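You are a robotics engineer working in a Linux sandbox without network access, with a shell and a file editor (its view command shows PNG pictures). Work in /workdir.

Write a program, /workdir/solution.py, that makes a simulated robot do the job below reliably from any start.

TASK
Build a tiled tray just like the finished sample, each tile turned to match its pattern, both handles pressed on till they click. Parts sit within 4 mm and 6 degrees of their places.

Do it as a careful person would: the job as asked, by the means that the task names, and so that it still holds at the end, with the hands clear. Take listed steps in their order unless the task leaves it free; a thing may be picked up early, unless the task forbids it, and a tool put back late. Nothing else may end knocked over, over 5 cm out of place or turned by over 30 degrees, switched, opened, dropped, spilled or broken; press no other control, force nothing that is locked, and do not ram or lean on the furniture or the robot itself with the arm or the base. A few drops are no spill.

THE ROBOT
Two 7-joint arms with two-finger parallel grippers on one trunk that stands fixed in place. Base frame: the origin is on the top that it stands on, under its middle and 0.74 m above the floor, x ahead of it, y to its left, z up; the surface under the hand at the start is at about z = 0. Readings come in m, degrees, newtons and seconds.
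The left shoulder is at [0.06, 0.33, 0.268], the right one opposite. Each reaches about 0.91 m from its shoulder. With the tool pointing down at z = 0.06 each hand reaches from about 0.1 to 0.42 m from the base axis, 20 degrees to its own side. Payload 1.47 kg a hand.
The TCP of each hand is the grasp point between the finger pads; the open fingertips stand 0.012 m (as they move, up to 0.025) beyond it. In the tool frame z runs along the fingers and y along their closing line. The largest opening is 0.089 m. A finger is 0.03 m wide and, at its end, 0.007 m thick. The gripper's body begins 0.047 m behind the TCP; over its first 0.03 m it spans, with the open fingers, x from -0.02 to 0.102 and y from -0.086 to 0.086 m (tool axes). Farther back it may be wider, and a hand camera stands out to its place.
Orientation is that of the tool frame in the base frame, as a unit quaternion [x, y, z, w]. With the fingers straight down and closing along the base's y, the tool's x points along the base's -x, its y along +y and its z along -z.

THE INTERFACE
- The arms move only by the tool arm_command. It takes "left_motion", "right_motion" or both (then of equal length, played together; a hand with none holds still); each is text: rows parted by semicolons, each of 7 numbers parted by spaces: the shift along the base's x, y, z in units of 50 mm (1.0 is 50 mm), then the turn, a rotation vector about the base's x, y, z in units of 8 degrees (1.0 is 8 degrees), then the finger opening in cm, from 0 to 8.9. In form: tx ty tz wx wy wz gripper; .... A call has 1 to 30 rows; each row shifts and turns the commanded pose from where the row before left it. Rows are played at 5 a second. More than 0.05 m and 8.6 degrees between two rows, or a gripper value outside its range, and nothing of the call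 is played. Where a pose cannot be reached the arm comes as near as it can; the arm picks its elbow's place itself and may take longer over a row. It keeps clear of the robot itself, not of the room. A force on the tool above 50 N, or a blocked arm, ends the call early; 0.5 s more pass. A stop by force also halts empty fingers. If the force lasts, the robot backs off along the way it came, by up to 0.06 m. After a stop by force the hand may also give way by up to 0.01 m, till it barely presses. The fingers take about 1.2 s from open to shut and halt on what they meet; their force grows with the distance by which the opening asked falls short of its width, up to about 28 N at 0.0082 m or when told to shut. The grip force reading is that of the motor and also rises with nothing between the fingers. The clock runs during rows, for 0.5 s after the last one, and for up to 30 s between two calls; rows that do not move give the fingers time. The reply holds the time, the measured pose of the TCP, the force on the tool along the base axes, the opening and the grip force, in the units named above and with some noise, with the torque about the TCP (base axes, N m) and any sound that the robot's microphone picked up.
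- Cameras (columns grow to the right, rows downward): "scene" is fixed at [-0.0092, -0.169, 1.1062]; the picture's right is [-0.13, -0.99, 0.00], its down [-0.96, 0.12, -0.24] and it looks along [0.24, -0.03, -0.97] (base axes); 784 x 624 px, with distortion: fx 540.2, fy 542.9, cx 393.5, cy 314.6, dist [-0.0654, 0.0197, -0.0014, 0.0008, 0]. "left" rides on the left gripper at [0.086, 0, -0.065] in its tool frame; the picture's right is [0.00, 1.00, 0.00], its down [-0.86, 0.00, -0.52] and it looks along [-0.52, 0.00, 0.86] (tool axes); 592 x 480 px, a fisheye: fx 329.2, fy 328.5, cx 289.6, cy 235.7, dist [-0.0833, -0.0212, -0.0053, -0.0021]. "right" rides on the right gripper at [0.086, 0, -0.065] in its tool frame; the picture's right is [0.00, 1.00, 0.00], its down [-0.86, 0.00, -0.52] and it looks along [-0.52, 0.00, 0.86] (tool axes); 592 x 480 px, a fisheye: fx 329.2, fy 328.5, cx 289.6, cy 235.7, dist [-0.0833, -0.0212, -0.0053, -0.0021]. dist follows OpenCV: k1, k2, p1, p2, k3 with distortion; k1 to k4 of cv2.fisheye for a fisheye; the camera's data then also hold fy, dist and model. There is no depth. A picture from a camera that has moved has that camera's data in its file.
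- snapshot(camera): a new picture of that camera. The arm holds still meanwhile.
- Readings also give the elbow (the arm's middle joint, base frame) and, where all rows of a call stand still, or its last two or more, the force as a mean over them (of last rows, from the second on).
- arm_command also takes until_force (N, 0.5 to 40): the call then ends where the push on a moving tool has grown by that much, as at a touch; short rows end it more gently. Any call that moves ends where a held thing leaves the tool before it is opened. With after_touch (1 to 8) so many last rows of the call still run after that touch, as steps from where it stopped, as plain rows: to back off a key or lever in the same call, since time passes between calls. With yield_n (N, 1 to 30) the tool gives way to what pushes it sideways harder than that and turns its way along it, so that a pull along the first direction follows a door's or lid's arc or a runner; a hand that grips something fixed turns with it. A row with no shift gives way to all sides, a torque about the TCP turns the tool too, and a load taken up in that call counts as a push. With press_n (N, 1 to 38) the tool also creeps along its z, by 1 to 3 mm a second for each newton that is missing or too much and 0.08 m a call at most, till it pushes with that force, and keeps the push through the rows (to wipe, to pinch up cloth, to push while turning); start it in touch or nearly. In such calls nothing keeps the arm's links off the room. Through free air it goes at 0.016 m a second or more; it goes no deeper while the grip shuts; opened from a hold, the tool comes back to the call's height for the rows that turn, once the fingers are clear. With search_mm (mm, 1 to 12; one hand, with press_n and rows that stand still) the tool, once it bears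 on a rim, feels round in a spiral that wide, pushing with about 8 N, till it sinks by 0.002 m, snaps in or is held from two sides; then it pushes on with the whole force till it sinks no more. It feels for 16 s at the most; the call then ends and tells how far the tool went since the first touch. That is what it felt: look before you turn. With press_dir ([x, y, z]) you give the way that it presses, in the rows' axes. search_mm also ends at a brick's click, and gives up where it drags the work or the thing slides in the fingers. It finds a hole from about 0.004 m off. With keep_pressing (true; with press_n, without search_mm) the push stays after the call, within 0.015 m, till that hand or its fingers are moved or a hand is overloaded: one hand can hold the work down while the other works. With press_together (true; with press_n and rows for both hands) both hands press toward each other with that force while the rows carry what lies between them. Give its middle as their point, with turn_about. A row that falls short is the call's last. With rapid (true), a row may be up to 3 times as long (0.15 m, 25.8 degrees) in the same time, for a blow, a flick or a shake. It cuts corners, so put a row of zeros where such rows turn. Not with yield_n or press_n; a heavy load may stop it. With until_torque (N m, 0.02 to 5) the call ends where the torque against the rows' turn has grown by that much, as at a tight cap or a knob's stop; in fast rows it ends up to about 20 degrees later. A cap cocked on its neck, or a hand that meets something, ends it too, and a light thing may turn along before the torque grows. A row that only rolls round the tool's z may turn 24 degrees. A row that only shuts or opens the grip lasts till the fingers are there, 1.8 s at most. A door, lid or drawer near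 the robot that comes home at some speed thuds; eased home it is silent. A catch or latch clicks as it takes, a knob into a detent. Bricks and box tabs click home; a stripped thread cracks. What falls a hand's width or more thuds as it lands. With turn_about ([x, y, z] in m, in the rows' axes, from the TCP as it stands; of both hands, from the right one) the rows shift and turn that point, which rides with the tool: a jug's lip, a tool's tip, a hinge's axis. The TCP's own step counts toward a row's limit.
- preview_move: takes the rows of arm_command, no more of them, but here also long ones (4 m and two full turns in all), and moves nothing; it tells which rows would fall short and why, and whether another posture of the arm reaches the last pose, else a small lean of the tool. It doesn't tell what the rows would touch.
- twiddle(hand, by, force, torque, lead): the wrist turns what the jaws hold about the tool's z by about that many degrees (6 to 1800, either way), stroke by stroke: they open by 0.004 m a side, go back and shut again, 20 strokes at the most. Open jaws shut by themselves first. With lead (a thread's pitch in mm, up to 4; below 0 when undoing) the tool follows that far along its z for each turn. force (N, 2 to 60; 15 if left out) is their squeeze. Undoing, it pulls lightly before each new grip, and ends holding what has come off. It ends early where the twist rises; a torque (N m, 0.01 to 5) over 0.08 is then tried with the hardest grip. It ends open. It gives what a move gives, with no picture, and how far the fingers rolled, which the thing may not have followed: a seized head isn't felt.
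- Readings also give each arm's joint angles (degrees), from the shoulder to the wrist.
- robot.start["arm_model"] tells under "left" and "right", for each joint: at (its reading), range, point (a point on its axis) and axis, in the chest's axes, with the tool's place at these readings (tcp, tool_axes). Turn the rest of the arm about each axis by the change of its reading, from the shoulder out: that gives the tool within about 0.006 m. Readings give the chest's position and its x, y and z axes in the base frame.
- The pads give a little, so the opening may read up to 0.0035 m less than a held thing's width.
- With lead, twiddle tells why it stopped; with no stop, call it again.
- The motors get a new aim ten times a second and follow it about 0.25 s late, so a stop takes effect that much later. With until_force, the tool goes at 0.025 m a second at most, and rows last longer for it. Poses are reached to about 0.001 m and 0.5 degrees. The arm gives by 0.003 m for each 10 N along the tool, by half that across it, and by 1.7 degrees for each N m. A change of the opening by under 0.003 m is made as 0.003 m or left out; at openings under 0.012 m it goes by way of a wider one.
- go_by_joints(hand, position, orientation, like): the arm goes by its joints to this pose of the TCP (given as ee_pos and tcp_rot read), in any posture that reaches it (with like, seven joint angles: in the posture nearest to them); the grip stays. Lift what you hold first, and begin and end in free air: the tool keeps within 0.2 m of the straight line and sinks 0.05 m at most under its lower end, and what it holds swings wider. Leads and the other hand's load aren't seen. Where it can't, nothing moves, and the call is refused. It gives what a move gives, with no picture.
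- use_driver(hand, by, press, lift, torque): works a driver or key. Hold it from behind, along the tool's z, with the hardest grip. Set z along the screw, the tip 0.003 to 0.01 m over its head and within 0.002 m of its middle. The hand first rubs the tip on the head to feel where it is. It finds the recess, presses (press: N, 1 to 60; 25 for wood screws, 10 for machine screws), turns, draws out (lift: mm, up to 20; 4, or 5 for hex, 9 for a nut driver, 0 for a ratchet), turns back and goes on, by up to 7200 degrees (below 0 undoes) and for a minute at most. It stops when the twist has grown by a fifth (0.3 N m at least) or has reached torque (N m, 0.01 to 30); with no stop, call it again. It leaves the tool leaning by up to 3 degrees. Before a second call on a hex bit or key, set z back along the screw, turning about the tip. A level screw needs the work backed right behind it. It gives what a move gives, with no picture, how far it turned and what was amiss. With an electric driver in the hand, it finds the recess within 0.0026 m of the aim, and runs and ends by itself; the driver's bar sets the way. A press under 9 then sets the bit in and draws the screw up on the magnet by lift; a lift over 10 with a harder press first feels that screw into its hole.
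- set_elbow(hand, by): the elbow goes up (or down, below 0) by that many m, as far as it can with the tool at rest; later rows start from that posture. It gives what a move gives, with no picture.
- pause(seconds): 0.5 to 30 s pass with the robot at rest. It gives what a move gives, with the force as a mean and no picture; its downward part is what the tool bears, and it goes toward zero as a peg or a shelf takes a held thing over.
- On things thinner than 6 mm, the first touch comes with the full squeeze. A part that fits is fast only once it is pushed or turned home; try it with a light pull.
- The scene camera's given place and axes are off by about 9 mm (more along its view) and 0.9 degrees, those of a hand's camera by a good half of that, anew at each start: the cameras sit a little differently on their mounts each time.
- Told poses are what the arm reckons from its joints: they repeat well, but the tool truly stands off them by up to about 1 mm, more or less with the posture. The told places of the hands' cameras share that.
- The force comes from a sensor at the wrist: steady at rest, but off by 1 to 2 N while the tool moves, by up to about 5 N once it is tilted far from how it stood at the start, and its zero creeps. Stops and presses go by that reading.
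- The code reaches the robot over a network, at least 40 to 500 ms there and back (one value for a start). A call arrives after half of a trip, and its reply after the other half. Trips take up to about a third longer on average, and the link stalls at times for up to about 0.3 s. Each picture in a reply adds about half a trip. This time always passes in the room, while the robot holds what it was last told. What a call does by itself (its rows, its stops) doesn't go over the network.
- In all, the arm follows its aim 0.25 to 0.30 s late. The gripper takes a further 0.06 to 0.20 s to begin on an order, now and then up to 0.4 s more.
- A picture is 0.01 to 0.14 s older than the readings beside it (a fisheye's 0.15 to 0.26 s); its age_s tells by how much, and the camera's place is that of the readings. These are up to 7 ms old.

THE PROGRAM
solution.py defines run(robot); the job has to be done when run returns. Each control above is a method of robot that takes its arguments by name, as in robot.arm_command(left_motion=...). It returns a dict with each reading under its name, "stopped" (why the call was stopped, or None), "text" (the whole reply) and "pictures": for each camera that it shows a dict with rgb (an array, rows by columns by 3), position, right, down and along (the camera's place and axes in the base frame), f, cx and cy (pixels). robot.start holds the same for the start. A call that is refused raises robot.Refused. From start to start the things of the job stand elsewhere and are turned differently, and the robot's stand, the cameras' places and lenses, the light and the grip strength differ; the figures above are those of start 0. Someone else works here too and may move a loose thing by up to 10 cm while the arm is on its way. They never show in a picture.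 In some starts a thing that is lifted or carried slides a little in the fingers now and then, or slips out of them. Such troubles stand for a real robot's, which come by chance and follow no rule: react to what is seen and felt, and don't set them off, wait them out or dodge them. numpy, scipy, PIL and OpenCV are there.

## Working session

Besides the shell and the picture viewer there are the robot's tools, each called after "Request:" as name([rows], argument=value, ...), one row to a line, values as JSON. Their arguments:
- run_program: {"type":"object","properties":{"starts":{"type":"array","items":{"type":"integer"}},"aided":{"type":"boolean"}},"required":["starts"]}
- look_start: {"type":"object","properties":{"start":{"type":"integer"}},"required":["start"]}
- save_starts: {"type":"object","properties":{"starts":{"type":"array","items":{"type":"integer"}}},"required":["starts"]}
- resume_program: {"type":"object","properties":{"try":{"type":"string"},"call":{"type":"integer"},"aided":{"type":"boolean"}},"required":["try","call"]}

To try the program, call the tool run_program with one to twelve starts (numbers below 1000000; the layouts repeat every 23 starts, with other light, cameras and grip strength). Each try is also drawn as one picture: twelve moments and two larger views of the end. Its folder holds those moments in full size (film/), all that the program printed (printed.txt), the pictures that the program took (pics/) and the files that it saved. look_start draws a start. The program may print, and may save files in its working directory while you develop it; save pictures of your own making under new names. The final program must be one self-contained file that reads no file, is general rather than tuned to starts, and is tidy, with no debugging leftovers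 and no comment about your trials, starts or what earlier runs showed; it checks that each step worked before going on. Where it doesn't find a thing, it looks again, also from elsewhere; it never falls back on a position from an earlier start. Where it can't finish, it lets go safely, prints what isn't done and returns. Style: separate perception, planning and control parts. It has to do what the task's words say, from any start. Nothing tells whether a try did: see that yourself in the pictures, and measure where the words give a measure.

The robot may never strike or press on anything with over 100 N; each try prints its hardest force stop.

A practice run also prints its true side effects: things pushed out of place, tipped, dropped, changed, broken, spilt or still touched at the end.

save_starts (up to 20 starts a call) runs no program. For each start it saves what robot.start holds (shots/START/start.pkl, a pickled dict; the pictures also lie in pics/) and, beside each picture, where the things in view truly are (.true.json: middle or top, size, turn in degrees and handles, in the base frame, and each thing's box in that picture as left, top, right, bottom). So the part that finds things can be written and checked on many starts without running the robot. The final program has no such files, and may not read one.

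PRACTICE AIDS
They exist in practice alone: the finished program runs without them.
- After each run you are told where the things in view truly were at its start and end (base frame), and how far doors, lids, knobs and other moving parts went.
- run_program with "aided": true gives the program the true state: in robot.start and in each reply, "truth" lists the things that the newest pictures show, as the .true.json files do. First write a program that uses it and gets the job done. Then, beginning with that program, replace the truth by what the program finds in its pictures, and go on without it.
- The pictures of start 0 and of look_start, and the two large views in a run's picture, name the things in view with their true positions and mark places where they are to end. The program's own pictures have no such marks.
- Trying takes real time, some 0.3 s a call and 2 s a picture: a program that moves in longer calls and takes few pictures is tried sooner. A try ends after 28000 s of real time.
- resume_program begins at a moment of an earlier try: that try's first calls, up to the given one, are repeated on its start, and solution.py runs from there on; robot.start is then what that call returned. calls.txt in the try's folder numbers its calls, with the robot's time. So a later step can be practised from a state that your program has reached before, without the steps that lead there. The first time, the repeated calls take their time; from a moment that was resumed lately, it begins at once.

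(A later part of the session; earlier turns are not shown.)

```bash
cd /workdir; cat src/g_cell.py; cat dev.py
```

```text
# ======================================================================================
# Control: both hands at the bench, and keeping track of what lies on it
# ======================================================================================

PART_COUNTS = {LONG_RAIL: 2, SHORT_RAIL: 2, HANDLE: 2, CORNER: 4, BORDER: 6, FLOWER: 2}
CALIBRATION_LOOKS = [(.08, 0, .15), (.1, -.1, .3), (0, -.07, .15), (-.08, 0, .15), (-.1, .1, .3), (0, .06, .18), (0, 0, .15),
                     (-.1, -.1, .26), (.1, .1, .26), (-.06, -.06, .16), (.06, .06, .16), (0, -.12, .22), (0, 0, .2)]
SURVEY_POINTS = [(.26, .02), (.4, .02), (.2, -.27), (.42, -.27), (.45, -.5), (.42, -.7), (.17, -.68), (.2, -.48)]


class Cell:
    """The two hands, and what is known of the bench and the parts on it."""

    def __init__(self, robot):
        readings = dict(robot.start)
        self.left, self.right = self.hands = [Hand(robot, side, readings) for side in ("left", "right")]
        self.first_views = {hand: hand.view_of(robot.start["pictures"][hand.side]) for hand in self.hands}
        self.active, self.parking, self.refused = None, {}, []
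        self.fixtures, self.rack, self.area = [], None, None
        self.tray, self.loose = None, []

    def other(self, hand):
        return self.left if hand is self.right else self.right

    def parts(self):
        """The low things on the bench."""
        return ([self.rack] if self.rack else []) + (self.tray.parts() if self.tray else []) + self.loose

    def scenery(self, view=None, hand=None):
        """All that may hide a thing, with what a hand carries."""
        carried = [Part(hand.held.kind, view.tool @ hand.held.pose)] if hand and hand.held else []
        return self.fixtures + [Part(PEDESTALS, np.eye(4))] + self.parts() + carried

    # ---- getting about

    def obstacles(self, hand):
        """What a hand has to keep clear of once it is given the bench."""
        other = self.other(hand)
        posture = self.parking_of(other) if other is self.active else other.posture
        return Obstacles(hand.arm, self.fixtures, self.parts(), other.arm.spheres(posture, other.spheres())[:2])

    def plan(self, hand, options, opening=None):
        """The best of some ways, for the hand as it is or, where the fingers' room is already checked, for an opening."""
        spheres = hand.spheres() if opening is None else hand_spheres(opening)
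        return best_reach(self.obstacles(hand), options, spheres, hand.posture)

    def travel_to(self, hand, posture):
        for _ in range(8):
            route = plan_route(self.obstacles(hand), hand.posture, posture, hand.spheres(), self.refused, bool(hand.held))
            if route is None:
                break
            while route and hand.go(route[0]):
                route.pop(0)
            if not route:
                return
            self.refused.append((hand.posture, route[0]))
        raise Trouble(f"no clear way for the {hand.side} arm")

    def parking_of(self, hand):
        """A posture that is up and out of the other hand's way."""
        if hand not in self.parking:
            outward = 1 if hand is self.left else -1
            options = [Reach([tool_pose(hand.arm.base + (0.3 * np.cos(heading), 0.3 * np.sin(heading), 0.3), heading + yaw)],
                             -2 * outward * heading)
                       for heading in outward * np.arange(0, 71, 10) * DEG for yaw in np.array([90, 180, 270]) * DEG]
            reach = best_reach(Obstacles(hand.arm, self.fixtures, [], (MAST[:, :3], MAST[:, 3])), options, hand_spheres(WIDE_OPEN))
            if reach is None:
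                raise Trouble(f"no place to park the {hand.side} hand")
            self.parking[hand] = reach.posture
        return self.parking[hand]

    def make_way_for(self, hand):
        if hand is not self.active:
            self.travel_to(self.other(hand), self.parking_of(self.other(hand)))
            self.active = hand

    def use(self, hand):
        """Gives the bench to a hand and makes its camera ready."""
        self.make_way_for(hand)
        if not hand.camera.calibrated:
            self.calibrate(hand)

    # ---- looking

    def look_at(self, hand, target, distance, unlike=()):
        """Takes a picture of a point from about that far, if it can from another side than some earlier views."""
        reach = self.plan(hand, viewing_options(target, distance, [yaw_of(view.tool) + np.pi for view in unlike]))
        if reach is None:
            raise Trouble(f"the {hand.side} hand cannot look at {np.round(target, 2)}")
        self.travel_to(hand, reach.posture)
        return hand.look()

    def find_rack(self):
        """Finds the twelve tiles, and by them the rack and the bench's fixtures."""
        for hand, view in self.first_views.items():
            hand.camera.white = bench_colour([view])
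        view = self.first_views[self.left]
        tiles = find_tiles(view, np.array([RACK_X, view.eye[1], TILE_ON_RACK]), 0.3)
        for attempt in range(8):
            middle = np.array([RACK_X, 0.3 - 0.1 * attempt, TILE_ON_RACK])
            if tiles:
                middle[1] = rack_middle(tiles)
                self.fixtures, self.rack = [Part(FIXTURES, shift(y=middle[1]))], Part(RACK, shift(y=middle[1]))
                self.area, self.loose = BENCH_TOP + (0, middle[1]), tiles
            if len(tiles) >= (12 if attempt < 3 else 10):
                return
            view = self.look_at(self.left, middle, 0.32, [view] if attempt else [])
            tiles = apart(find_tiles(view, middle, 0.3) + tiles, 0.04)
        raise Trouble(f"found {len(tiles)} of the twelve tiles")

    def calibrate(self, hand):
        """Looks at the tiles from all sides and from near and far, to find how the hand's camera sits."""
        tiles = [part for part in self.parts() if part.kind in TILES]
        centre = np.append(np.median([tile.pose[:2, 3] for tile in tiles], axis=0), TILE_ON_RACK)
        toward = (hand.arm.base - centre)[:2]
        centre[:2] += unit(toward) * np.clip(norm(toward) - 0.5, 0, 0.08)
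        views = []
        for x, y, distance in CALIBRATION_LOOKS:
            try:
                views.append(self.look_at(hand, centre + (x, y, 0), distance, views[-3:]))
            except Trouble:
                continue
            if len(views) >= 7:
                hand.camera.white = bench_colour(views + [self.first_views[hand]])
                hand.camera.calibrated = calibrate(hand.camera, views, centre)
                if hand.camera.calibrated:
                    return
        raise Trouble(f"could not calibrate the {hand.side} camera")

    def survey(self):
        """Looks the bench over and finds the tray and all parts anew. Looks from other sides while any is missing."""
        self.use(self.right)
        self.right.open_to(WIDE_OPEN)
        views = []
        for distance in (0.34, 0.28, 0.24):
            earlier, views = views, []
            for number, (x, y) in enumerate(SURVEY_POINTS):
                try:
                    views.append(self.look_at(self.right, apply(self.rack.pose, (x, y, 0)), distance, earlier[number:number + 1]))
                except Trouble:
                    continue
            missing = self.take_stock(views, earlier)
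            if not missing:
                return
        raise Trouble("could not find: " + ", ".join(missing))

    def take_stock(self, views, earlier):
        """Sorts what some pictures show into the tray's slots and the loose parts. Names what is missing."""
        self.loose = []
        if not self.find_tray(views):
            return [BOARD.name]
        tray = self.tray
        for slot in tray.tiles:
            slot.part = None
        for kind in (*RAILS, HANDLE):
            for part in find_shapes(views, kind, self.lacking(kind), self.area, self.scenery()):
                self.sort_in(part)
            for slot in tray.slots:
                if slot.kind is kind and self.lacking(kind):
                    slot.part = slot.part or self.part_in(slot, views)
        for tile in all_tiles(views + earlier, self.scenery()):
            self.sort_in(tile)
        return [kind.name for kind in PART_COUNTS if self.lacking(kind)]

    def lacking(self, kind):
        return max(PART_COUNTS[kind] - sum(part.kind is kind for part in self.parts()), 0)

    def sort_in(self, part):
        for slot in self.tray.slots:
            if slot.kind is part.kind and not slot.part and slot.holds(self.tray.local(part)):
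                slot.part = part
                return
        self.loose.append(part)

    def find_tray(self, views):
        """Finds the tray as it is built so far, wherever it stands."""
        if self.tray is None:
            bottoms = find_shapes(views, BOARD, 1, self.area, self.scenery())
            self.tray = Tray(bottoms[0]) if bottoms else None
            return bool(bottoms)
        if self.fit_tray(views):
            return True
        woodwork, others = self.tray.woodwork(), [part for part in self.scenery() if part not in self.tray.parts()]
        anchor, fits = woodwork[:2][-1], []
        for guess in footprint_guesses(views, Part(anchor.kind, shift(z=anchor.pose[2, 3])), self.area, others, 6):
            for half_turn in symmetries(anchor.kind):
                jump = guess.pose @ half_turn @ inverse(anchor.pose)
                change, match = fit_outlines(views, [Part(part.kind, jump @ part.pose) for part in woodwork], flat_doubt(4, 2.5), others)
                fits.append((match - 0.05 * abs(yaw_of(jump)), change @ jump))
        match, change = max(fits, key=lambda fit: fit[0], default=(0, None))
        if match > 0.6:
            self.tray.move(change)
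        return match > 0.6

    def follow_tray(self, hand, view=None):
        """Brings the tray's pose up to date from where the hand is."""
        if not self.fit_tray([view or hand.look()], hand):
            raise Trouble("the tray is no longer where it was")

    def fit_tray(self, views, hand=None):
        """Fits the tray where it is believed to be. Tells whether it is there."""
        bottom = self.tray.bottom.pose
        self.tray.move(flat_pose(*bottom[:2, 3], 8 * MM, yaw_of(bottom)) @ inverse(bottom))
        change, match = fit_outlines(views, self.tray.woodwork(), flat_doubt(2, 1), self.scenery(views[0], hand))
        if match > 0.6:
            self.tray.move(change)
        return match > 0.6

    def part_in(self, slot, views):
        """The part that the pictures show at a slot's start, or None."""
        expected = Part(slot.kind, self.tray.bottom.pose @ slot.start)
        doubt = Doubt((1.5, 1.5, 1.5), (1, 1, 2)) if slot.kind in TILES else Doubt((.5, .5, 2 if slot.kind is HANDLE else .3), (.2, .2, .2))
        part, match = fit_part(views, expected, doubt, [other for other in self.scenery() if other is not slot.part])
        return part if slot.holds(self.tray.local(part)) and match > good_match(slot.kind) else None

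    def measure_held(self, hand, view):
        """Finds how a part sits in the fingers. Tells how far it has slid, or None if it is not seen.

        Its depth shows poorly, so that is taken to be as gripped unless it clearly is not.
        """
        kind, frame = hand.held.kind, view.tool @ shift(z=fingertip(hand.held_width) - 0.005)
        usual = Doubt((2, 0.5, 1), (0.3, 1, 0.3), frame) if kind in TILES else Doubt((3, 0.5, 0.3), (0.5, 2, 0.3), frame)
        wide = Doubt((6, 0.5, 5), (2, 6, 0.5), frame)
        expected, others = Part(kind, view.tool @ hand.held.pose), self.scenery()
        free, free_match = fit_part([view], expected, wide, others)
        part, match = fit_part([view], expected, usual, others)
        slid = norm(free.corners() - expected.corners()).max()
        if free_match > good_match(kind) and (slid > (3 if kind in TILES else 14) * MM or match < 0.5):
            part = fit_part([view], free, wide, others)[0]
        elif match < (0.4 if kind in TILES else 0.5):       # a held tile often glares
            return None
        hand.held.pose = inverse(view.tool) @ part.pose
        return norm(part.corners() - expected.corners()).max()

# ---- development wrapper ----
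import pickle, time, traceback, sys, builtins
np.set_printoptions(precision=2, suppress=True, linewidth=170)
_LOG = []; MAX_CALLS = 1300
def note(*a): _LOG.append(' '.join(str(x) for x in a))
def print(*a):
    if a and not isinstance(a[-1], Trouble) and isinstance(a[-1], Exception): a = a + (traceback.format_exc(),)
    note('>>>', *a); builtins.print('#%d' % (len(_REC.log) - 1), *a)
def _show(p): return '%s %s y%.2f t%.1f' % (p.kind.name, p.pose[:3, 3] * 1000, yaw_of(p.pose) / DEG, tilt_of(p.pose) / DEG)
class Recorder:
    def __init__(s, robot):
        s.robot, s.start, s.Refused, s.log, s.pics = robot, robot.start, robot.Refused, [], 0
        s.keep('start', {}, robot.start)
    def keep(s, name, kw, r):
        if not isinstance(r, str):
            r = dict(r); r['pictures'] = {c: {k: v for k, v in p.items() if k != 'rgb'} for c, p in (r.get('pictures') or {}).items()}
        s.log.append((name, kw, r))
    def __getattr__(s, name):
        def call(**kw):
            if len(s.log) > MAX_CALLS: raise KeyboardInterrupt
            try: r = getattr(s.robot, name)(**kw)
            except s.Refused as e:
                s.keep(name, kw, str(e)); note('   #%d %s REFUSED %s' % (len(s.log) - 1, name, e), np.round(kw.get('like', 0))); raise
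            s.keep(name, kw, r)
            h = kw.get('hand') or ('left' if 'left_motion' in kw else 'right')
            if name != 'snapshot':
                q = np.array(r[h + '_joint angles'])
                more = (' offlike %.0f' % abs(q - kw['like']).max()) if 'like' in kw else ' ' + str({k: v for k, v in kw.items() if 'motion' not in k} or '')
                extra = {k: v for k, v in r.items() if not k.startswith(('left', 'right', 'chest', 'stopped', 'hardest', 'stops so')) and k not in ('t', 'text', 'pictures', 'truth')}
                note('   #%d t%.0f %s %s p%s q%s F%s w%.1f/%.0f%s %s %s' % (len(s.log) - 1, r['t'], name[:3], h[0], (np.array(r[h + '_ee_pos']) * 1000).round(1), q.round().astype(int), r[h + '_contact_force'], r[h + '_gripper_width'] * 1000, r[h + '_gripper_force'], more, (r['stopped'] or '')[:150].replace('the force on the tool changed by as much as was asked; the commanded pose now lies on the row', 'TOUCH|').split('|')[0], extra or ''))
            else: s.pics += 1; note('   #%d snap %d' % (len(s.log) - 1, s.pics))
            return r
        return call
def _trace(owner, name, after=None, before=None):
    f = owner[name] if isinstance(owner, dict) else getattr(owner, name)
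    def g(*a, **k):
        caller = sys._getframe(1).f_code.co_name
        if before: note(name.upper(), before(*a, **k))
        r = f(*a, **k)
        if after:
            t = after(caller, r, *a, **k)
            if t: note('      ', name, '<' + caller, t)
        return r
    owner.__setitem__(name, g) if isinstance(owner, dict) else setattr(owner, name, g)
_G = globals()
_trace(_G, 'fit_part', lambda c, r, v, p, *a: c in ('part_in', 'measure_held') and 'm%.2f moved %s %s' % (r[1], (inverse(v[0].tool) @ r[0].pose - inverse(v[0].tool) @ p.pose)[:3, 3] * 1000, v[0].tool[:3, :3].T @ rotvec_of(r[0].pose @ inverse(p.pose)) / DEG))
_trace(_G, 'fit_loose', lambda c, r, v, p, *a: c in ('pick', 'set_down') and 'm%.2f %s moved %s' % (r[1], _show(r[0]), (r[0].pose - p.pose)[:3, 3] * 1000))
_trace(_G, 'fit_outlines', lambda c, r, v, p, *a: c in ('fit_tray',) and 'm%.2f moved %s %.2f' % (r[1], (r[0] @ p[0].pose - p[0].pose)[:3, 3] * 1000, yaw_of(r[0]) / DEG))
_trace(_G, 'calibrate', lambda c, r, cam, *a: '%s %s %s' % (r, (inverse(NOMINAL_MOUNT) @ cam.mount)[:3, 3] * 1000, rotvec_of(inverse(NOMINAL_MOUNT) @ cam.mount) * 1000))
_trace(Cell, 'take_stock', lambda c, r, s, *a: 'missing %s\n' % r + '\n'.join('          ' + ('loose ' if p in s.loose else '') + _show(p) for p in s.parts()))
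_trace(Hand, 'feel', lambda c, r, s, g, *a: '%s %s' % ((s.tool - g)[:3, 3] * 1000, rotvec_of(s.tool @ inverse(g)) / DEG))
_trace(Pins, 'heights', lambda c, r, *a: '%s' % (r * 1000))
_trace(Builder, 'fill', before=lambda s, slot: '%s %s cpu %.0f' % (slot.kind.name, slot.place[:2, 3] * 1000, time.process_time()))
_trace(Builder, 'pick', before=lambda s, h, r: '%s %s cost %.1f tilt %.0f roll %.0f along %.0f open %.0f' % (h.side, _show(r.part), r.cost, tool_tilt(r.poses[0]) / DEG, r.grip.roll / DEG, r.grip.along * 1000, r.opening * 1000))
for _n in ('mount', 'set_down', 'push_row', 'press_handle', 'recover', 'slide_tray', 'shift_aside', 'pass_on'): _trace(Builder, _n, before=lambda *a: '')
_trace(Builder, 'measure_tiles', lambda c, r, s, h: '\n' + '\n'.join('        ' + ' '.join('%s%5.1f' % ((s.cell.tray.local(t.part) - t.place)[:2, 3] * 1000, yaw_of(inverse(t.place) @ s.cell.tray.local(t.part)) / DEG) for t in row) for row in s.cell.tray.rows))
_FITS, _CELLS = [], []
_trace(Cell, '__init__', lambda c, r, s, *a: _CELLS.append(s))
def _pk(ps): return [(p.kind.name, p.pose.copy()) for p in ps]
_look = Hand.look
def _look2(s):
    v = _look(s); v.call = len(_REC.log) - 1; return v
Hand.look = _look2
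def _keep(owner, name, what):
    f = getattr(owner, name)
    def g(s, *a, **k):
        _FITS.append((name, len(_REC.log) - 1, dict(what(s, *a, **k), scenery=_pk(s.scenery()), tray=_pk(s.tray.parts()) if s.tray else None)))
        return f(s, *a, **k)
    setattr(owner, name, g)
_keep(Cell, 'fit_tray', lambda s, views, hand=None: dict(views=[v.call for v in views], held=_pk([hand.held]) if hand and hand.held else []))
_keep(Cell, 'measure_held', lambda s, hand, view: dict(views=[view.call], held=_pk([hand.held]), width=hand.held_width))
_keep(Cell, 'take_stock', lambda s, views, earlier: dict(views=[v.call for v in views]))
_run = run
def run(robot):
    global _REC
    _REC = rec = Recorder(robot); t0 = time.process_time()
    try: _run(rec)
    except BaseException: print(traceback.format_exc()[-600:])
    print('cpu %.0f' % (time.process_time() - t0), 'pics', rec.pics)
    pickle.dump((_FITS, {h.side: (h.camera.mount, h.camera.white) for h in _CELLS[0].hands}), open('fits.pkl', 'wb'))
    if type(robot).__name__ not in ('Replay', 'Mock'):
        pickle.dump(rec.log, open('log.pkl', 'wb')); open('trace.txt', 'w').write('\n'.join(_LOG) + '\n')
```

```bash
cd /workdir; cat src/h_build.py
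```

```text
# ======================================================================================
# Control: the steps of the job
# ======================================================================================

FINGER_THICKNESS = 7 * MM
ROW_END = 99 * MM       # where the outer edge of a row is pushed to
MAX_STEPS, MAX_SETBACKS = 80, 25


class Builder:
    def __init__(self, cell):
        self.cell = cell
        self.chance = np.random.default_rng(0)
        self.fresh_setbacks = 0     # since a part was last mounted
        self.clicked = []

    def hands_for(self, kind):
        """The hands to try, the one nearer to the rack first for tiles."""
        cell = self.cell
        return [cell.left, cell.right] if kind in TILES and cell.rack.pose[1, 3] > 0.15 else [cell.right, cell.left]

    def plan(self, hand, options, opening):
        """The best of some ways; after setbacks, chance has a say so that the same one is not tried again and again."""
        for option in options:
            option.cost += self.chance.uniform(0, 0.6 * min(self.fresh_setbacks, 5))
        return self.cell.plan(hand, options, opening) if options else None

    # ---- taking and leaving

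    def plan_pick(self, hand, parts, slant, grip_costs):
        options = [option for part in parts for option in pick_options(part, slant, grip_costs, self.cell.parts())]
        return self.plan(hand, options, max((option.opening for option in options), default=0))

    def come_down(self, hand, goal):
        hand.move(raised(goal, LIFT - 0.012), raised(goal, 0.022))
        if all(hand.feel(goal, step, 3) > 2 * MM for step in (4 * MM, 2 * MM)):
            raise Trouble("the fingers met something on their way down")

    def pick(self, hand, reach):
        cell, part = self.cell, reach.part
        cell.use(hand)
        hand.open_to(reach.opening)
        cell.travel_to(hand, reach.posture)
        views = [hand.look()]
        seen, match = fit_loose(views, part, cell.scenery())
        if match < good_match(part.kind):
            seen, match = fit_loose([cell.look_at(hand, part.pose[:3, 3], 0.2, views)], part, cell.scenery())
            if match < good_match(part.kind):
                raise Trouble(f"a {part.kind.name} is no longer where it was")
            cell.travel_to(hand, reach.posture)
        part.pose = seen.pose
        self.come_down(hand, part.pose @ reach.grip.pose)
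        cell.loose.remove(part)
        hand.grasp(part, reach.grip.width)
        hand.rise(LIFT)

    def set_down(self, hand, taker, reserved=()):
        """Leaves the held part on a free bit of the bench, where a hand will easily take it."""
        cell = self.cell
        cell.make_way_for(hand)
        options = set_down_options(hand.held, hand.held_width, taker.arm.base, cell.area, [*cell.scenery(), *reserved], cell.tray.bottom)
        options.sort(key=lambda option: option.cost + 3 * norm(option.spot[:2, 3] - hand.tool[:2, 3]))
        batches = (options[first:first + 60] for first in range(0, len(options), 60))
        reach = next(filter(None, (self.plan(hand, batch, hand.held_width + 0.008) for batch in batches)), None)
        if reach is None:
            raise Trouble(f"no free place for a {hand.held.kind.name}")
        cell.travel_to(hand, reach.posture)
        hand.move(raised(reach.poses[1], 0.025))
        hand.feel(raised(reach.poses[1], -MM), 3 * MM, 5)
        cell.loose.append(hand.release(0.008))
        hand.move(hand.aim @ shift(z=-0.02), reach.poses[0])

    def pick_anyhow(self, parts):
        """Takes one of some parts with any hand and grip. Gives the hand."""
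        for slant, hand in itertools.product(SLANTS, self.hands_for(parts[0].kind)):
            reach = self.plan_pick(hand, parts, slant, lambda grip: 0.0)
            if reach:
                self.pick(hand, reach)
                self.cell.measure_held(hand, hand.look())
                return hand
        raise Trouble(f"no hand can take a {parts[0].kind.name}")

    def shift_aside(self, parts, reserved=()):
        """Moves one of some parts out of the way."""
        self.set_down(self.pick_anyhow(parts), self.hands_for(parts[0].kind)[0], reserved)

    def pass_on(self, giver, grips):
        """Hands the held part over in the air to the other hand, which takes it with one of some grips."""
        cell, taker, kind = self.cell, self.cell.other(giver), giver.held.kind
        for option in passing_options(giver.held, grips, giver is cell.right, cell.rack):
            giving = cell.plan(giver, [option])
            taking = giving and best_reach(
                Obstacles(taker.arm, cell.fixtures, cell.parts(), giver.arm.spheres(giving.posture, np.zeros((0, 4)))[:2]),
                [Reach(option.taking)], hand_spheres(option.grip.width + PASSING_SLACK), taker.posture)
            if taking:
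                break
        else:
            raise Trouble(f"a {kind.name} cannot be passed from hand to hand")
        cell.active = None
        cell.travel_to(giver, giving.posture)
        taker.open_to(option.grip.width + PASSING_SLACK)
        cell.travel_to(taker, taking.posture)
        try:
            part = Part(kind, giver.tool @ giver.held.pose)
            if taker.feel(part.pose @ option.grip.pose, 5 * MM, 6) > 4 * MM:
                raise Trouble("the fingers met something on their way to the other hand")
            taker.grasp(part, option.grip.width)
        finally:
            leaver = giver if taker.held else taker
            leaver.held = None
            leaver.open_to(leaver.width + PASSING_SLACK)
            leaver.move(leaver.aim @ shift(z=-0.08), step=0.01)
        cell.make_way_for(taker)

    def turn_upright(self, hand, grips):
        """Gets one of some grips on a held bar that lay on its side or its back, by way of the other hand."""
        held = hand.held
        between = [family[0] for family in grips_of(held.kind, 0) if abs(family[0].along) < 0.07
                   and round(abs(family[0].roll) / DEG) in (90, 180)
                   and any(hands_apart(family[0].pose, grip.pose, grip.width) for grip in grips)]
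        self.pass_on(hand, between)
        self.pass_on(self.cell.other(hand), grips)

    def slide_tray(self, goal):
        """Takes hold of a rail that sits on its pins and slides the tray over the bench."""
        cell, hand, tray = self.cell, self.cell.right, self.cell.tray
        cell.use(hand)
        options = [option for slot in tray.long_rails if slot.part for slant in SLANTS
                   for option in pick_options(slot.part, slant, lambda grip: 40 * abs(grip.along) - grip.cost, cell.parts())]
        for option in options:
            option.in_tray = inverse(tray.bottom.pose) @ option.poses[1]
            option.poses = [over_the_tray(tray, option.poses[0]), *option.poses, goal @ option.in_tray, raised(goal @ option.in_tray, LIFT)]
        reach = self.plan(hand, options, 0.028)
        if reach is None:
            raise Trouble("the tray cannot be slid to a roomier place")
        hand.open_to(reach.opening)
        cell.travel_to(hand, reach.posture)
        cell.follow_tray(hand)
        self.come_down(hand, tray.bottom.pose @ reach.in_tray)
        hand.open_to(0.006)
        if not hand.grips(reach.grip.width):
            raise Trouble("the tray's rail is not between the fingers")
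        start = hand.aim
        way = [blend(tray.bottom.pose, goal, share) @ inverse(tray.bottom.pose) @ start for share in (0.25, 0.5, 0.75, 1)]
        hand.play(way, 5 * MM, until_force=14)
        tray.move(hand.aim @ inverse(start))
        hand.open_to(0.022)
        hand.rise(LIFT)
        cell.follow_tray(hand, cell.look_at(hand, tray.bottom.pose[:3, 3], 0.22))

    # ---- filling a slot

    def fill(self, slot):
        """Fetches a part and mounts it. One that cannot be mounted as it lies is turned upright or shifted to a better place."""
        cell = self.cell
        parts = [part for part in cell.loose if part.kind is slot.kind]
        hands = self.hands_for(slot.kind)

        @functools.lru_cache(None)
        def mounting_cost(hand, grip):
            options = suits_mounting(slot.kind, grip) and mount_options(
                cell.tray, slot, Part(slot.kind, inverse(grip.pose)), grip.width, cell.parts())
            reach = options and best_reach(cell.obstacles(hand), options, hand_spheres(grip.width + 0.006))
            return reach.cost if reach else None

        for slant, hand in itertools.product(SLANTS, hands):
            reach = self.plan_pick(hand, parts, slant, functools.partial(mounting_cost, hand))
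            if reach:
                self.pick(hand, reach)
                return self.mount(hand, slot)
        for slant, hand in itertools.product(SLANTS, hands):
            grips = [family[0] for family in grips_of(slot.kind, slant) if mounting_cost(hand, family[0]) is not None]
            if not grips:
                continue
            holder = self.pick_anyhow(parts)
            if slot.kind in TILES or holder.held.pose[2, 2] < -0.85:
                self.set_down(holder, hand)
                self.fresh_setbacks += 0.5
                return
            self.turn_upright(holder, grips) if holder is hand else self.pass_on(holder, grips)
            return self.mount(hand, slot)
        raise Trouble(f"the place of a {slot.kind.name} cannot be reached")

    def mount(self, hand, slot):
        cell = self.cell
        reach = self.plan(hand, mount_options(cell.tray, slot, hand.held, hand.held_width, cell.parts()), hand.held_width + 0.006)
        if reach is None:
            raise Trouble(f"the {slot.kind.name} cannot be brought to its place")
        cell.travel_to(hand, reach.posture)
        (self.lay_tile if slot.kind in TILES else self.slip_on_pins)(hand, reach.place, reach.poses[:-2])
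        hand.release(0.006)
        slot.part = Part(slot.kind, cell.tray.bottom.pose @ slot.start)
        hand.rise(LIFT)
        hand.move(reach.poses[-3])
        views = [hand.look()]
        cell.follow_tray(hand, views[0])
        slot.part = cell.part_in(slot, views) or cell.part_in(slot, [cell.look_at(hand, slot.part.pose[:3, 3], 0.2, views)])
        if slot.part is None:
            raise Trouble(f"the {slot.kind.name} does not sit in its place")
        self.fresh_setbacks = 0

    def aim_for(self, hand, place, lookouts):
        """The tool's pose that puts the held part at a place in the tray. The first lookout shows it, the last the tray."""
        kind = hand.held.kind
        for lookout in lookouts:
            hand.move(lookout)
            view = hand.look()
            if lookout is lookouts[0]:
                slid = self.cell.measure_held(hand, view)
                if slid is None or slid > 14 * MM:
                    raise Trouble(f"the {kind.name} does not sit in the fingers as it should")
        self.cell.follow_tray(hand, view)
        return self.cell.tray.bottom.pose @ place @ inverse(hand.held.pose)

    def lay_tile(self, hand, place, lookouts):
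        """Lowers a tile. One that belongs at a rail goes down a little way from it and is slid up to it."""
        tray = self.cell.tray
        side = np.sign(np.round(place[1, 3], 2))
        hemmed_in = any(slot.part and abs(slot.start[0, 3] - place[0, 3]) < 0.03 for slot in tray.rows[2])
        run_up = 0 if hemmed_in else 3 * MM * side
        for spread in np.linspace(-0.4, 1.6, 8).clip(0) * MM:
            goal = raised(self.aim_for(hand, shift(y=self.chance.uniform(-spread, spread) - run_up) @ place, lookouts), 0.3 * MM)
            hand.move(raised(goal, LIFT - 0.012), raised(goal, 0.024))
            if hand.feel(goal, 3 * MM, 3) < 2.5 * MM:
                if run_up:
                    hand.play([shift(*tray.bottom.pose[:3, 1] * (run_up + 0.8 * MM * side)) @ goal], 2 * MM)
                return
            hand.move(raised(goal, LIFT - 0.012))
        raise Trouble(f"the {hand.held.kind.name} does not go down into its place")

    def touch_pins(self, hand, pins):
        """Touches the tops of the pins beside the holes, since the camera cannot tell how high the part's ends hang."""
        def aim(near, far):
            return pins.tool(np.array([0, 5.5, near]) * MM, np.array([0, 5.5, far]) * MM)

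        hand.move(raised(aim(0, 0), LIFT - pins.length - 0.008))
        for end, start, goal in ((0, (9, 26), (-8, 9)), (1, (5, 12), (5, -12))):
            hand.move(aim(*start), step=8 * MM)
            if not hand.play([aim(*goal)], 0.7 * MM, until_force=2):
                raise Trouble(f"the {hand.held.kind.name} finds no pin under it")
            pins.correct(*np.eye(2)[end] * pins.heights(hand.tool))
            hand.move(aim(*start), step=8 * MM)

    def find_pin(self, hand, pins, end, tries):
        """Dips one end of the held part at one place after another, till it sinks over its pin. Gives that try."""
        way_back = []
        for over, dipped in tries:
            hand.move(*way_back, pins.tool(*over), step=4 * MM)
            hand.feel(pins.tool(*dipped), 0.7 * MM, 2)
            height = pins.heights(hand.tool)[end]
            if height < -3 * MM:
                return dipped
            if height > 2.5 * MM:
                break
            way_back = [pins.tool(*over)]
        raise Trouble(f"the {hand.held.kind.name} does not find its pin")

    def slip_on_pins(self, hand, place, lookouts):
        """Lowers a rail or a handle over two pins: first the end under the camera, then the other, then both."""
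        pins = Pins(self.aim_for(hand, place, lookouts) @ hand.held.pose, hand.held)
        over, dipped, slope = 3.5 * MM * Z, -5.5 * MM * Z, 10 * MM * Z
        self.touch_pins(hand, pins)
        hand.move(pins.tool(over, over + slope), step=4 * MM)
        near, _ = self.find_pin(hand, pins, 0, [[(aside + height, aside + height + slope) for height in (over, dipped)]
                                                for aside in spiral(30) * 0.55 * MM])
        near, far = self.find_pin(hand, pins, 1, [[(near + aside * X, (near + aside) * (1, 1, 0) + height) for height in (over, dipped)]
                                                  for aside in spiral(24) * (0.25 * MM, 0.85 * MM, 0)])
        outward = 0.4 * MM * unrotate(pins.top[:3, :3], self.cell.tray.bottom.pose[:3, :3] @ unit(place[:3, 3] * (1, 1, 0)))
        for aside in np.vstack([np.zeros(3), outward + spiral(9) * 0.4 * MM]):
            seat = pins.tool(*((end + aside) * (1, 1, 0) - pins.length * Z for end in (near, far)))
            if aside.any():
                hand.move(raised(seat, min(left + 2 * MM, pins.length - 4 * MM)), step=2 * MM)
            left = hand.feel(seat, 1.5 * MM, 2.5)
            if left < 4 * MM:
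                return
        raise Trouble(f"the {hand.held.kind.name} does not go down on its pins")

    # ---- closing the rows

    def measure_tiles(self, hand):
        """Looks down on the tray and fits each tile in it."""
        cell, views, unseen = self.cell, [], self.cell.tray.tiles
        hand.open_to(WIDE_OPEN)
        while unseen and len(views) < 4:
            views.append(cell.look_at(hand, cell.tray.bottom.pose[:3, 3], 0.21, views))
            cell.follow_tray(hand, views[-1])
            fits = {slot: fit_part(views[-1:], slot.part, flat_doubt(4, 3), cell.scenery()) for slot in unseen}
            unseen = [slot for slot, (tile, match) in fits.items() if match < GOOD_TILE_MATCH or not slot.holds(cell.tray.local(tile))]
            for slot in set(fits) - set(unseen):
                slot.part.pose = fits[slot][0].pose
        if unseen:
            raise Trouble("a tile in the tray is not where it was")

    def push_row(self, hand, row, outward):
        """Pushes the end of a row inward with the back of the shut fingers."""
        cell, tray = self.cell, self.cell.tray
        edge = tray.row_end(row, outward)

        def poses(yaw):
            start, end = (tray.bottom.pose @ tool_pose((outward * (x + FINGER_THICKNESS), row[0].place[1, 3], 2 * MM + fingertip(0)), yaw)
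                          for x in (edge + 5 * MM, ROW_END))
            return [over_the_tray(tray, raised(start, LIFT)), raised(start, LIFT), start, end, raised(blend(end, start, 0.3), LIFT)]

        hand.open_to(0)
        reach = self.plan(hand, [Reach(poses(yaw), yaw=yaw) for yaw in (np.pi / 2, -np.pi / 2)], 0)
        if reach is None:
            raise Trouble("the end of a row cannot be reached")
        cell.travel_to(hand, reach.posture)
        cell.follow_tray(hand)
        _, _, start, end, _ = poses(reach.yaw)
        self.come_down(hand, start)
        hand.feel(end, 3 * MM, 5)
        front = outward * apply(inverse(tray.bottom.pose), hand.tool[:3, 3])[0] - FINGER_THICKNESS - 0.025
        for slot in sorted(row, key=lambda slot: -outward * slot.place[0, 3]):
            ahead = min(front - outward * tray.local(slot.part)[0, 3], 0)
            slot.part.pose = tray.bottom.pose @ shift(outward * ahead) @ tray.local(slot.part)
            front = outward * tray.local(slot.part)[0, 3] - 0.05
        clear = blend(hand.aim, start, 0.3)
        hand.move(clear, raised(clear, LIFT))

    def make_room(self, rail):
        """Pushes the rows of tiles out of a short rail's place."""
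        hand, tray, outward = self.cell.right, self.cell.tray, np.sign(rail.place[0, 3])
        self.cell.use(hand)
        for _ in range(4):
            self.measure_tiles(hand)
            rows = [row for row in tray.rows if tray.row_end(row, outward) > ROW_END + 1.8 * MM]
            if not rows:
                return
            for row in rows:
                self.push_row(hand, row, outward)
        raise Trouble("the rows of tiles do not close up")

    # ---- pressing a handle on

    def press_handle(self, slot):
        """Presses on the middle of a handle with the shut fingers, harder each time, till it clicks."""
        cell, hand = self.cell, self.cell.right

        def poses(yaw):
            home = cell.tray.bottom.pose @ slot.place @ tool_pose((0, 0, 5 * MM + fingertip(0)), yaw)
            return [over_the_tray(cell.tray, raised(home, 0.03)), raised(home, 0.03), home]

        cell.use(hand)
        hand.open_to(0)
        reach = self.plan(hand, [Reach(poses(yaw), yaw=yaw) for yaw in (np.pi / 2, -np.pi / 2)], 0)
        if reach is None:
            raise Trouble("a handle cannot be reached for pressing")
        cell.travel_to(hand, reach.posture)
        cell.follow_tray(hand)
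        _, above, home = poses(reach.yaw)
        hand.move(above, raised(home, 0.01))
        hand.sounds.clear()
        for force, step in ((30, 1.5 * MM), (40, 1.5 * MM), (40, 2.5 * MM)):
            hand.feel(raised(home, -0.025), step, force)
            hand.move(raised(home, 0.01), step=5 * MM)
            clicked = any(word in sound for sound in hand.sounds for word in ("snap", "click"))
            if clicked:
                break
        if clicked or hand.feel(raised(home, -4 * MM), 0.7 * MM, 2) < 4.7 * MM:
            self.clicked.append(slot)
        hand.move(above)
        if slot not in self.clicked:
            raise Trouble("a handle does not click on")

    # ---- the whole job

    def advance(self):
        """Does the next thing that the tray needs. Tells whether there was one."""
        cell, tray = self.cell, self.cell.tray
        empty = [slot for slot in tray.slots if slot.part is None]
        unpressed = [slot for slot in tray.handles if slot.part and slot not in self.clicked]
        if not empty and not unpressed:
            cell.use(cell.right)
            self.measure_tiles(cell.right)
            return False
        rails = sorted((slot for slot in tray.long_rails if slot.part is None), key=lambda slot: cramping(
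            apply(tray.bottom.pose @ slot.place, np.outer((-0.03, 0.03), X)), cell.fixtures))
        roomier = len(rails) < 2 and roomier_place(tray.bottom, cell.fixtures, cell.rack, cell.loose)
        strays = [part for part in cell.loose if in_the_way([tray.bottom.pose], part, 0.002 if roomier or rails else 0.024)]
        if strays:
            self.shift_aside(strays)
        elif roomier:
            goal, blockers = roomier
            way = [Part(BOARD, blend(tray.bottom.pose, goal, share)) for share in (0.25, 0.5, 0.75, 1)]
            self.shift_aside(blockers, way) if blockers else self.slide_tray(goal)
        elif rails:
            self.fill(rails[0])
        elif unpressed:
            self.press_handle(unpressed[0])
        else:
            if empty[0] in tray.short_rails:
                self.make_room(empty[0])
            self.fill(empty[0])
        return True

    def free_hand(self, hand):
        """Lifts a hand off whatever it is at, and sets down what it holds."""
        if hand.tool[2, 3] < 0.085 or (hand.tool[2, 3] < 0.13 and tool_tilt(hand.tool) < 30 * DEG):
            if not hand.held:
                hand.open_to(min(hand.width + 0.004, WIDE_OPEN))
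            hand.rise(max(0.09 - hand.tool[2, 3], 0.015))
        if hand.held:
            self.set_down(hand, hand)

    def recover(self):
        """Frees the hands and finds out how things stand."""
        for hand in self.cell.hands:
            self.free_hand(hand)
        if self.cell.tray is None:
            self.cell.find_rack()
        self.cell.survey()

    def build(self):
        """Works on till the tray is done, or till there have been too many steps or setbacks."""
        unsure, setbacks = True, 0
        for _ in range(MAX_STEPS):
            try:
                if unsure:
                    self.recover()
                    unsure = False
                if not self.advance():
                    return
            except Exception as trouble:
                print("Setback:", trouble)
                unsure, setbacks, self.fresh_setbacks = True, setbacks + 1, self.fresh_setbacks + 1
                if setbacks == MAX_SETBACKS:
                    return

    def withdraw(self):
        """Leaves both hands empty and up out of the way."""
        for hand in self.cell.hands:
            for _ in range(3):
                try:
                    self.free_hand(hand)
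                    self.cell.travel_to(hand, self.cell.parking_of(hand))
                    break
                except Trouble as trouble:
                    print("Setback:", trouble)

    def shortcomings(self):
        tray = self.cell.tray
        if tray is None:
            return ["the tray's bottom was not found, so nothing is built"]
        found = [f"a {slot.kind.name} is not mounted" for slot in tray.slots if not slot.part]
        found += ["a handle has not clicked on" for slot in tray.handles if slot.part and slot not in self.clicked]
        for slot in tray.tiles:
            distance, angle = gap_between(tray.local(slot.part), slot.place) if slot.part else (0, 0)
            if distance > 4 * MM or angle > 6 * DEG:
                found.append(f"a {slot.kind.name} is {distance / MM:.0f} mm and {angle / DEG:.0f} degrees off its place")
        return found


def run(robot):
    builder = Builder(Cell(robot))
    builder.build()
    builder.withdraw()
    print("\n".join(f"Not done: {text}" for text in builder.shortcomings()) or "The tray is finished.")
```

```bash
cd /workdir; ls runs; ls runs/* | head -40; cat ld.py | head -80; cat pins.py; cat edit.py; cat build.sh; cat trf.sh
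```

```text
003_start15
004_start0
005_start0
005_start10
005_start13
005_start14
005_start16
005_start19
005_start20
005_start21
005_start22
005_start6
005_start7
005_start8
006_start20
007_start14
008_start14
008_start20
008_start22
008_start9
009_start0
009_start14
009_start20
009_start22
009_start7
009_start9
010_start1
010_start11
010_start12
010_start15
010_start2
010_start3
010_start4
010_start5
011_start4
012_start4
013_start12
014_start12
015_start14
015_start15
015_start17
015_start18
015_start7
016_start14
016_start17
016_start18
016_start23
016_start32
016_start42
016_start45
016_start7
017_start14
runs/003_start15:
calls.txt
film
film.png
pics
printed.txt
solution.py

runs/004_start0:
calls.txt
film
film.png
log.pkl
pics
printed.txt
solution.py

runs/005_start0:
calls.txt
film
film.png
pics
printed.txt
solution.py

runs/005_start10:
calls.txt
film
film.png
pics
printed.txt
solution.py

runs/005_start13:
calls.txt
film
film.png
pics
printed.txt
solution.py
import glob,os
os.environ.setdefault('OMP_NUM_THREADS','1'); os.environ.setdefault('OPENBLAS_NUM_THREADS','1')
for f in sorted(glob.glob('/workdir/src/[a-h]_*.py')): exec(compile(open(f).read(),f,'exec'))
import pickle,time,json,sys
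np.set_printoptions(precision=2,suppress=True,linewidth=180)
def load_pic(path):
    p=json.load(open(path[:-4]+'.json')); p['rgb']=cv2.imread(path)[...,::-1].copy(); return p
def pic_view(path,cam,opening=.0888):
    p=load_pic(path); axes=Rotation.from_matrix(np.array([p['right'],p['down'],p['along']]).T).as_matrix()
    pos=np.array(p['position'])-axes@NOMINAL_MOUNT[:3,:3].T@NOMINAL_MOUNT[:3,3]
    return View(p,cam,pos,opening)
def truth(s):
    th={}
    for c in ('scene','left','right'):
        for t in json.load(open(f'/workdir/shots/{s%23}/pics/000_{c}.true.json'))['things']: th[(t['name'],tuple(t['centre']))]=t
    return list(th.values())
def overlay(view,parts,scale=2,col=(0,255,0)):
    im=cv2.resize(np.ascontiguousarray(view.picture['rgb'][...,::-1]),None,fx=scale,fy=scale,interpolation=cv2.INTER_CUBIC)
    for part in parts:
        eye=apply(inverse(part.pose),view.eye)
        for so in part.kind.solids:
            for a,b in so.outline(eye)[0]:
                n=int(norm(a-b)/.003)+2; P=view.project(apply(part.pose,np.linspace(a,b,n)))
                for u,v in (P+.5)*scale-.5:
                    if 0<=u<im.shape[1]-1 and 0<=v<im.shape[0]-1: im[int(round(v)),int(round(u))]=col
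    return im
import re
def run5_views(s,cam):
    fs=sorted(glob.glob(f'/workdir/runs/005_start{s}/pics/*_right.png'))[1:]
    lines=open(f'/workdir/runs/005_start{s}/printed.txt').read().split('\n')
    ps=[np.array(re.search(r'p\[(.*?)\]',lines[i-1]).group(1).split(),float)/1000 for i,l in enumerate(lines) if 'snap' in l and ' r p[' in lines[i-1]]
    assert len(ps)==len(fs)==16
    return [View(load_pic(f),cam,p,w) for f,p,w in zip(fs,ps,[.0888]*12+[.062,.03,.016,0])]
def survey_data(s):
    cams=pickle.load(open('/workdir/cams.pkl','rb')); cam=Camera(); cam.mount,cam.white,ry=cams[s]
    vs=run5_views(s,cam); return vs[6:12],ry,vs[12:]
def run4_views():
    cam=survey_data(0)[0][0].camera; last=None; vs=[]
    for e in pickle.load(open('/workdir/runs/004_start0/log.pkl','rb')):
        for r in e:
            if not isinstance(r,dict): continue
            if 'right_ee_pos' in r: last=r
            p=r if 'rgb' in r else (r.get('pictures') or {}).get('right')
            if p and last: vs.append(View(p,cam,last['right_ee_pos'],last['right_gripper_width']))
    return vs
def show(part): return '%-11s %s yaw %7.2f tilt %5.1f'%(part.kind.name,part.pose[:3,3]*1000,yaw_of(part.pose)/DEG,tilt_of(part.pose)/DEG)
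def sheet(name,ims,cols=3):
    ims=list(ims)
    while len(ims)%cols: ims.append(ims[0]*0)
    cv2.imwrite('/workdir/view/'+name,np.vstack([np.hstack(ims[i:i+cols]) for i in range(0,len(ims),cols)]),[1,93])
import re
def run_views(d):
    """call number -> view, with the calibrated camera"""
    log=pickle.load(open(d+'/log.pkl','rb')); cams={'left':Camera(),'right':Camera()}; vs={}; last=None
    tr=open(d+'/trace.txt').read(); files=[f for f in sorted(glob.glob(d+'/pics/*.png'),key=lambda f:int(os.path.basename(f).split('_')[0])) if '/000_' not in f]
    for m in re.finditer(r'snap \d+\n\s+calibrate <calibrate True \[(.*?)\] \[(.*?)\]',tr):
        n=int(re.findall(r'#(\d+) snap',tr[:m.start()+8])[-1]); side=log[n][1]['camera']
        cams[side].mount=NOMINAL_MOUNT@pose(*(np.array(g.split(),float)/1000 for g in m.groups()))
    for i,(name,kw,r) in enumerate(log):
        if isinstance(r,str): continue
        if 'right_ee_pos' in r: last=r
        if name=='snapshot':
            c=kw['camera']; vs[i]=View(load_pic(files.pop(0)),cams[c],last[c+'_ee_pos'],last[c+'_gripper_width'])
    for c in cams.values():
        mine=[v for v in vs.values() if v.camera is c][:7]
        if mine: c.white=bench_colour(mine)
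    return vs
KINDS={k.name:k for k in (*TILES,*RAILS,HANDLE,BOARD,RACK,FIXTURES,PEDESTALS)}
def unpk(l): return [Part(KINDS[n],p) for n,p in l]
_RC={}
def load_run(name):
    if name not in _RC:
        d='/workdir/runs/'+name; vs=run_views(d); fits,cams=pickle.load(open(d+'/fits.pkl','rb'))
        log=pickle.load(open(d+'/log.pkl','rb'))
        for i,v in vs.items(): v.camera.mount,v.camera.white=cams[log[i][1]['camera']]
        _RC[name]=vs,fits
    return _RC[name]
class _R: pass
def cell_at(name,call,what):
    """a Cell, a hand and the views as they were at a recorded fit"""
import sys,re
for run in sys.argv[1:]:
    out=''; kind=''
    for l in open(f'runs/{run}/trace.txt'):
        if l.startswith('FILL'): kind=l[5]+l.split()[2][0]
        m=re.match(r'\s+#(\d+)',l)
        if m: c=m.group(1)
        if l.startswith('MOUNT'): out+=f' |{kind}#{c}:'; e=0
        v=[float(x) for x in l.split('[')[1].split(']')[0].split()] if 'heights <' in l or 'feel <' in l else 0
        if 'heights <touch' in l: out+=' T%.1f'%v[e]; e=1-e
        if 'heights <find' in l: out+=' %.1f'%v[e]+'*'*(v[e]<-3); e+=v[e]<-3
        if 'feel <slip_on' in l or 'feel <lay' in l: out+=' (%.1f)'%v[2]
        if l.startswith('>>> Setb'): out+=' !'+l[13:48].strip()
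    print(run,out)
def sub(path, old, new, count=1):
    s=open(path).read(); assert s.count(old)>=1, (path, old); assert count!=1 or s.count(old)==1, (path, old, s.count(old)); open(path,'w').write(s.replace(old,new))
def between(path, start, end, new):
    s=open(path).read(); i=s.index(start); j=s.index(end,i) if end else len(s); open(path,'w').write(s[:i]+new+s[j:])
A,B,C,S,D,E,F,G,H=['/workdir/src/%s.py'%n for n in 'a_base b_parts c_see c_shape d_arm e_plan f_hand g_cell h_build'.split()]
#!/bin/bash
# usage: build.sh [extra files...]  -> solution.py
cd /workdir; cat src/[a-h]_*.py "$@" > solution.py; python -m py_compile solution.py && wc -l solution.py
tr () 
{ 
    awk "/#$2 /,/#$3 /" runs/$1/trace.txt | sed 's/ q\[[^]]*\]//; s/{.until_force.: /u/' | cut -c1-${4:-150}
}
```

```bash
cd /workdir; cat mock.py; cat t57.py; cat tb.sh; cat replay.py
```

```text
"""kinematic stand-in: perception is an oracle.  mock.py STARTS"""
exec(open('/workdir/ld.py').read())
import traceback
WORLDS=pickle.load(open('/workdir/worlds.pkl','rb')); VERB=os.environ.get('V')
def note(*a): pass
class Mock:
    class Refused(Exception): pass
    def __init__(s,n):
        s.start=pickle.load(open(f'/workdir/shots/{n}/start.pkl','rb')); s.n=0; s.out=[]; s.high=0
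        s.arm={h:Arm(h,s.start['arm_model'][h]) for h in ('left','right')}; s.q={h:np.array(s.start[h+'_joint angles'])*DEG for h in s.arm}
    def reply(s,h,opening=None):
        s.n+=1; T=s.arm[h].tool_poses(s.q[h]); hand=getattr(s.cell,h)
        r={h+'_ee_pos':T[:3,3],h+'_tcp_rot':Rotation.from_matrix(T[:3,:3]).as_quat(),h+'_joint angles':s.q[h]/DEG,'text':'','stopped':None}
        if hand.held and T[2,3]>s.high: s.high=T[2,3]
        if opening is not None: r[h+'_gripper_width']=hand.held_width if hand.held else .016 if abs(opening-.006)<1e-6 else opening
        return r
    def go_by_joints(s,hand,position,like,orientation): s.q[hand]=np.array(like)*DEG; return s.reply(hand)
    def arm_command(s,**kw):
        h='left' if 'left_motion' in kw else 'right'; arm=s.arm[h]; T=getattr(s.cell,h).aim.copy()
        for row in kw[h+'_motion'].split(';'):
            r=np.array(row.split(),float); p=T[:3,3]+r[:3]*.05; T=pose(rotvec=r[3:6]*8*DEG)@T; T[:3,3]=p
            q=arm.follow(s.q[h][None],T,2)[-1,0]
            if not np.isfinite(q).all() or not arm.within_range(q,4*DEG): s.out.append('RANGE %s'%(q/DEG).round()); break
            s.q[h]=q
        r=s.reply(h,r[6]/100)
        if sys._getframe(2).f_code.co_name=='touch_pins': r['stopped']='touch'
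        return r
class V:
    def __init__(s,hand): s.tool=hand.tool
Hand.look=lambda s:V(s)
fit_loose=lambda v,p,o:(Part(p.kind,p.pose),1.); fit_part=lambda v,p,d,o:(Part(p.kind,p.pose),1.); fit_outlines=lambda *a:(np.eye(4),1.)
bench_colour=lambda v:np.ones(3)
def calibrate(cam,views,c): M.out.append("cal%d"%len(views)); return True
def find_rack(s):
    ps=unpk(s.world); ry=ps[0].pose[1,3]; s.fixtures,s.rack,s.area=[Part(FIXTURES,shift(y=ry))],ps[0],BENCH_TOP+(0,ry); s.loose=[p for p in ps if p.kind in TILES]
def take_stock(s,v,e):
    if s.tray is None:
        ps=unpk(s.world); s.tray=Tray(ps[1]); s.loose=ps[2:]
    if len(v)<8: M.out.append('views%d'%len(v))
    return []
Cell.find_rack,Cell.take_stock=find_rack,take_stock
def wrapm(name,f):
    g=getattr(Builder,name)
    def w(s,*a):
        t=f(s,*a); M.out.append(t)
        if VERB: print(t,flush=True)
        return g(s,*a)
    setattr(Builder,name,w)
wrapm('pick',lambda s,h,r:(r.part.kind.name[0].upper() if h.side=='left' else r.part.kind.name[0])+('/%d'%round(tool_tilt(r.poses[0])/DEG) if tool_tilt(r.poses[0])>2*DEG else ''))
wrapm('set_down',lambda *a:'v'); wrapm('slide_tray',lambda s,g:'SLIDE%s'%((g-s.cell.tray.bottom.pose)[:2,3]*100).round()); wrapm('push_row',lambda *a:'>'); wrapm('press_handle',lambda *a:'P')
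wrapm('pass_on',lambda *a:'<>')
_print=print
def print(*a,**k):
    if a and a[0]=='Setback:':
        M.out.append('!!'+(str(a[1]) if isinstance(a[1],Trouble) else traceback.format_exc())+'!!')
    else: _print(*a,**k)
MAX_SETBACKS=2; Pins.correct=lambda *a:None
def simulate(n,world):
    global M
    M=Mock(n); c=M.cell=Cell(M); c.world=world; t=time.time(); b=Builder(c); b.build()
    print('%2d'%n,'ry %.2f'%c.rack.pose[1,3],' '.join(M.out),'| calls',M.n,'high %.2f'%M.high,'%.0fs'%(time.time()-t),flush=True)
    return c
if __name__=='__main__':
    for n in map(int,sys.argv[1:]): simulate(n,WORLDS[n])
exec(open('/workdir/ld.py').read())
fits=pickle.load(open('runs/016_start32/fits.pkl','rb'))[0]
call=[c for n,c,f in fits if n=='fit_tray' and 300<c<306][-1]
c,h,v=cell_at('016_start32',call,'fit_tray'); _RC.clear()
c.active=c.left
print([show(p) for p in c.loose], c.rack.pose[:3,3])
t=[p for p in c.loose if p.kind is BORDER][0]
print(c.right.arm.low/DEG,c.right.arm.high/DEG)
ob=c.obstacles(c.right)
for slant in SLANTS:
  for o in pick_options(t,slant,lambda g:0,c.parts()):
    ps=c.right.arm.postures(o.poses[0]); p1=c.right.arm.postures(o.poses[1])
    s='%d yaw %.0f n %d %d'%(slant/DEG,yaw_of(o.poses[0])/DEG,len(ps),len(p1))
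    if len(ps):
        tall,low=ob.gaps(ps,hand_spheres(.062)); i=tall.argmax(); s+=' best tall %.3f low %.3f %s'%(tall[i],low[i],(ps[i]/DEG).round())
        r=c.plan(c.right,[o],.062); s+=' plan %s'%(r and r.cost)
    print(s)
#!/bin/bash
# tb.sh run [lines]: lines before each trouble
grep -B${2:-4} '^>>> Setb' runs/$1/trace.txt | cut -c1-${3:-170}
# replay.py run [solution]: replays a run offline
import sys,os,glob,pickle,json,cv2
os.environ.setdefault('OMP_NUM_THREADS','1')
d=os.path.abspath('runs/'+sys.argv[1]); src=open(sys.argv[2] if len(sys.argv)>2 else d+'/solution.py').read()
class Replay:
    class Refused(Exception): pass
    def __init__(s):
        s.log=pickle.load(open(d+'/log.pkl','rb')); s.i=0
        s.files=[f for f in sorted(glob.glob(d+'/pics/*.png'),key=lambda f:int(os.path.basename(f).split('_')[0])) if '/000_' not in f]
        s.start=s.log[0][2]
        for c,p in s.start['pictures'].items(): p['rgb']=cv2.imread(f'{d}/pics/000_{c}.png')[...,::-1].copy()
    def __getattr__(s,name):
        def call(**kw):
            s.i+=1; n,k,r=s.log[s.i]; assert n==name,(s.i,n,name)
            if isinstance(r,str): raise s.Refused(r)
            for p in r['pictures'].values(): p['rgb']=cv2.imread(s.files.pop(0))[...,::-1].copy()
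            return r
        return call
os.chdir(d); G={'__name__':'sol'}; exec(compile(src,'solution.py','exec'),G); G['run'](Replay())
```

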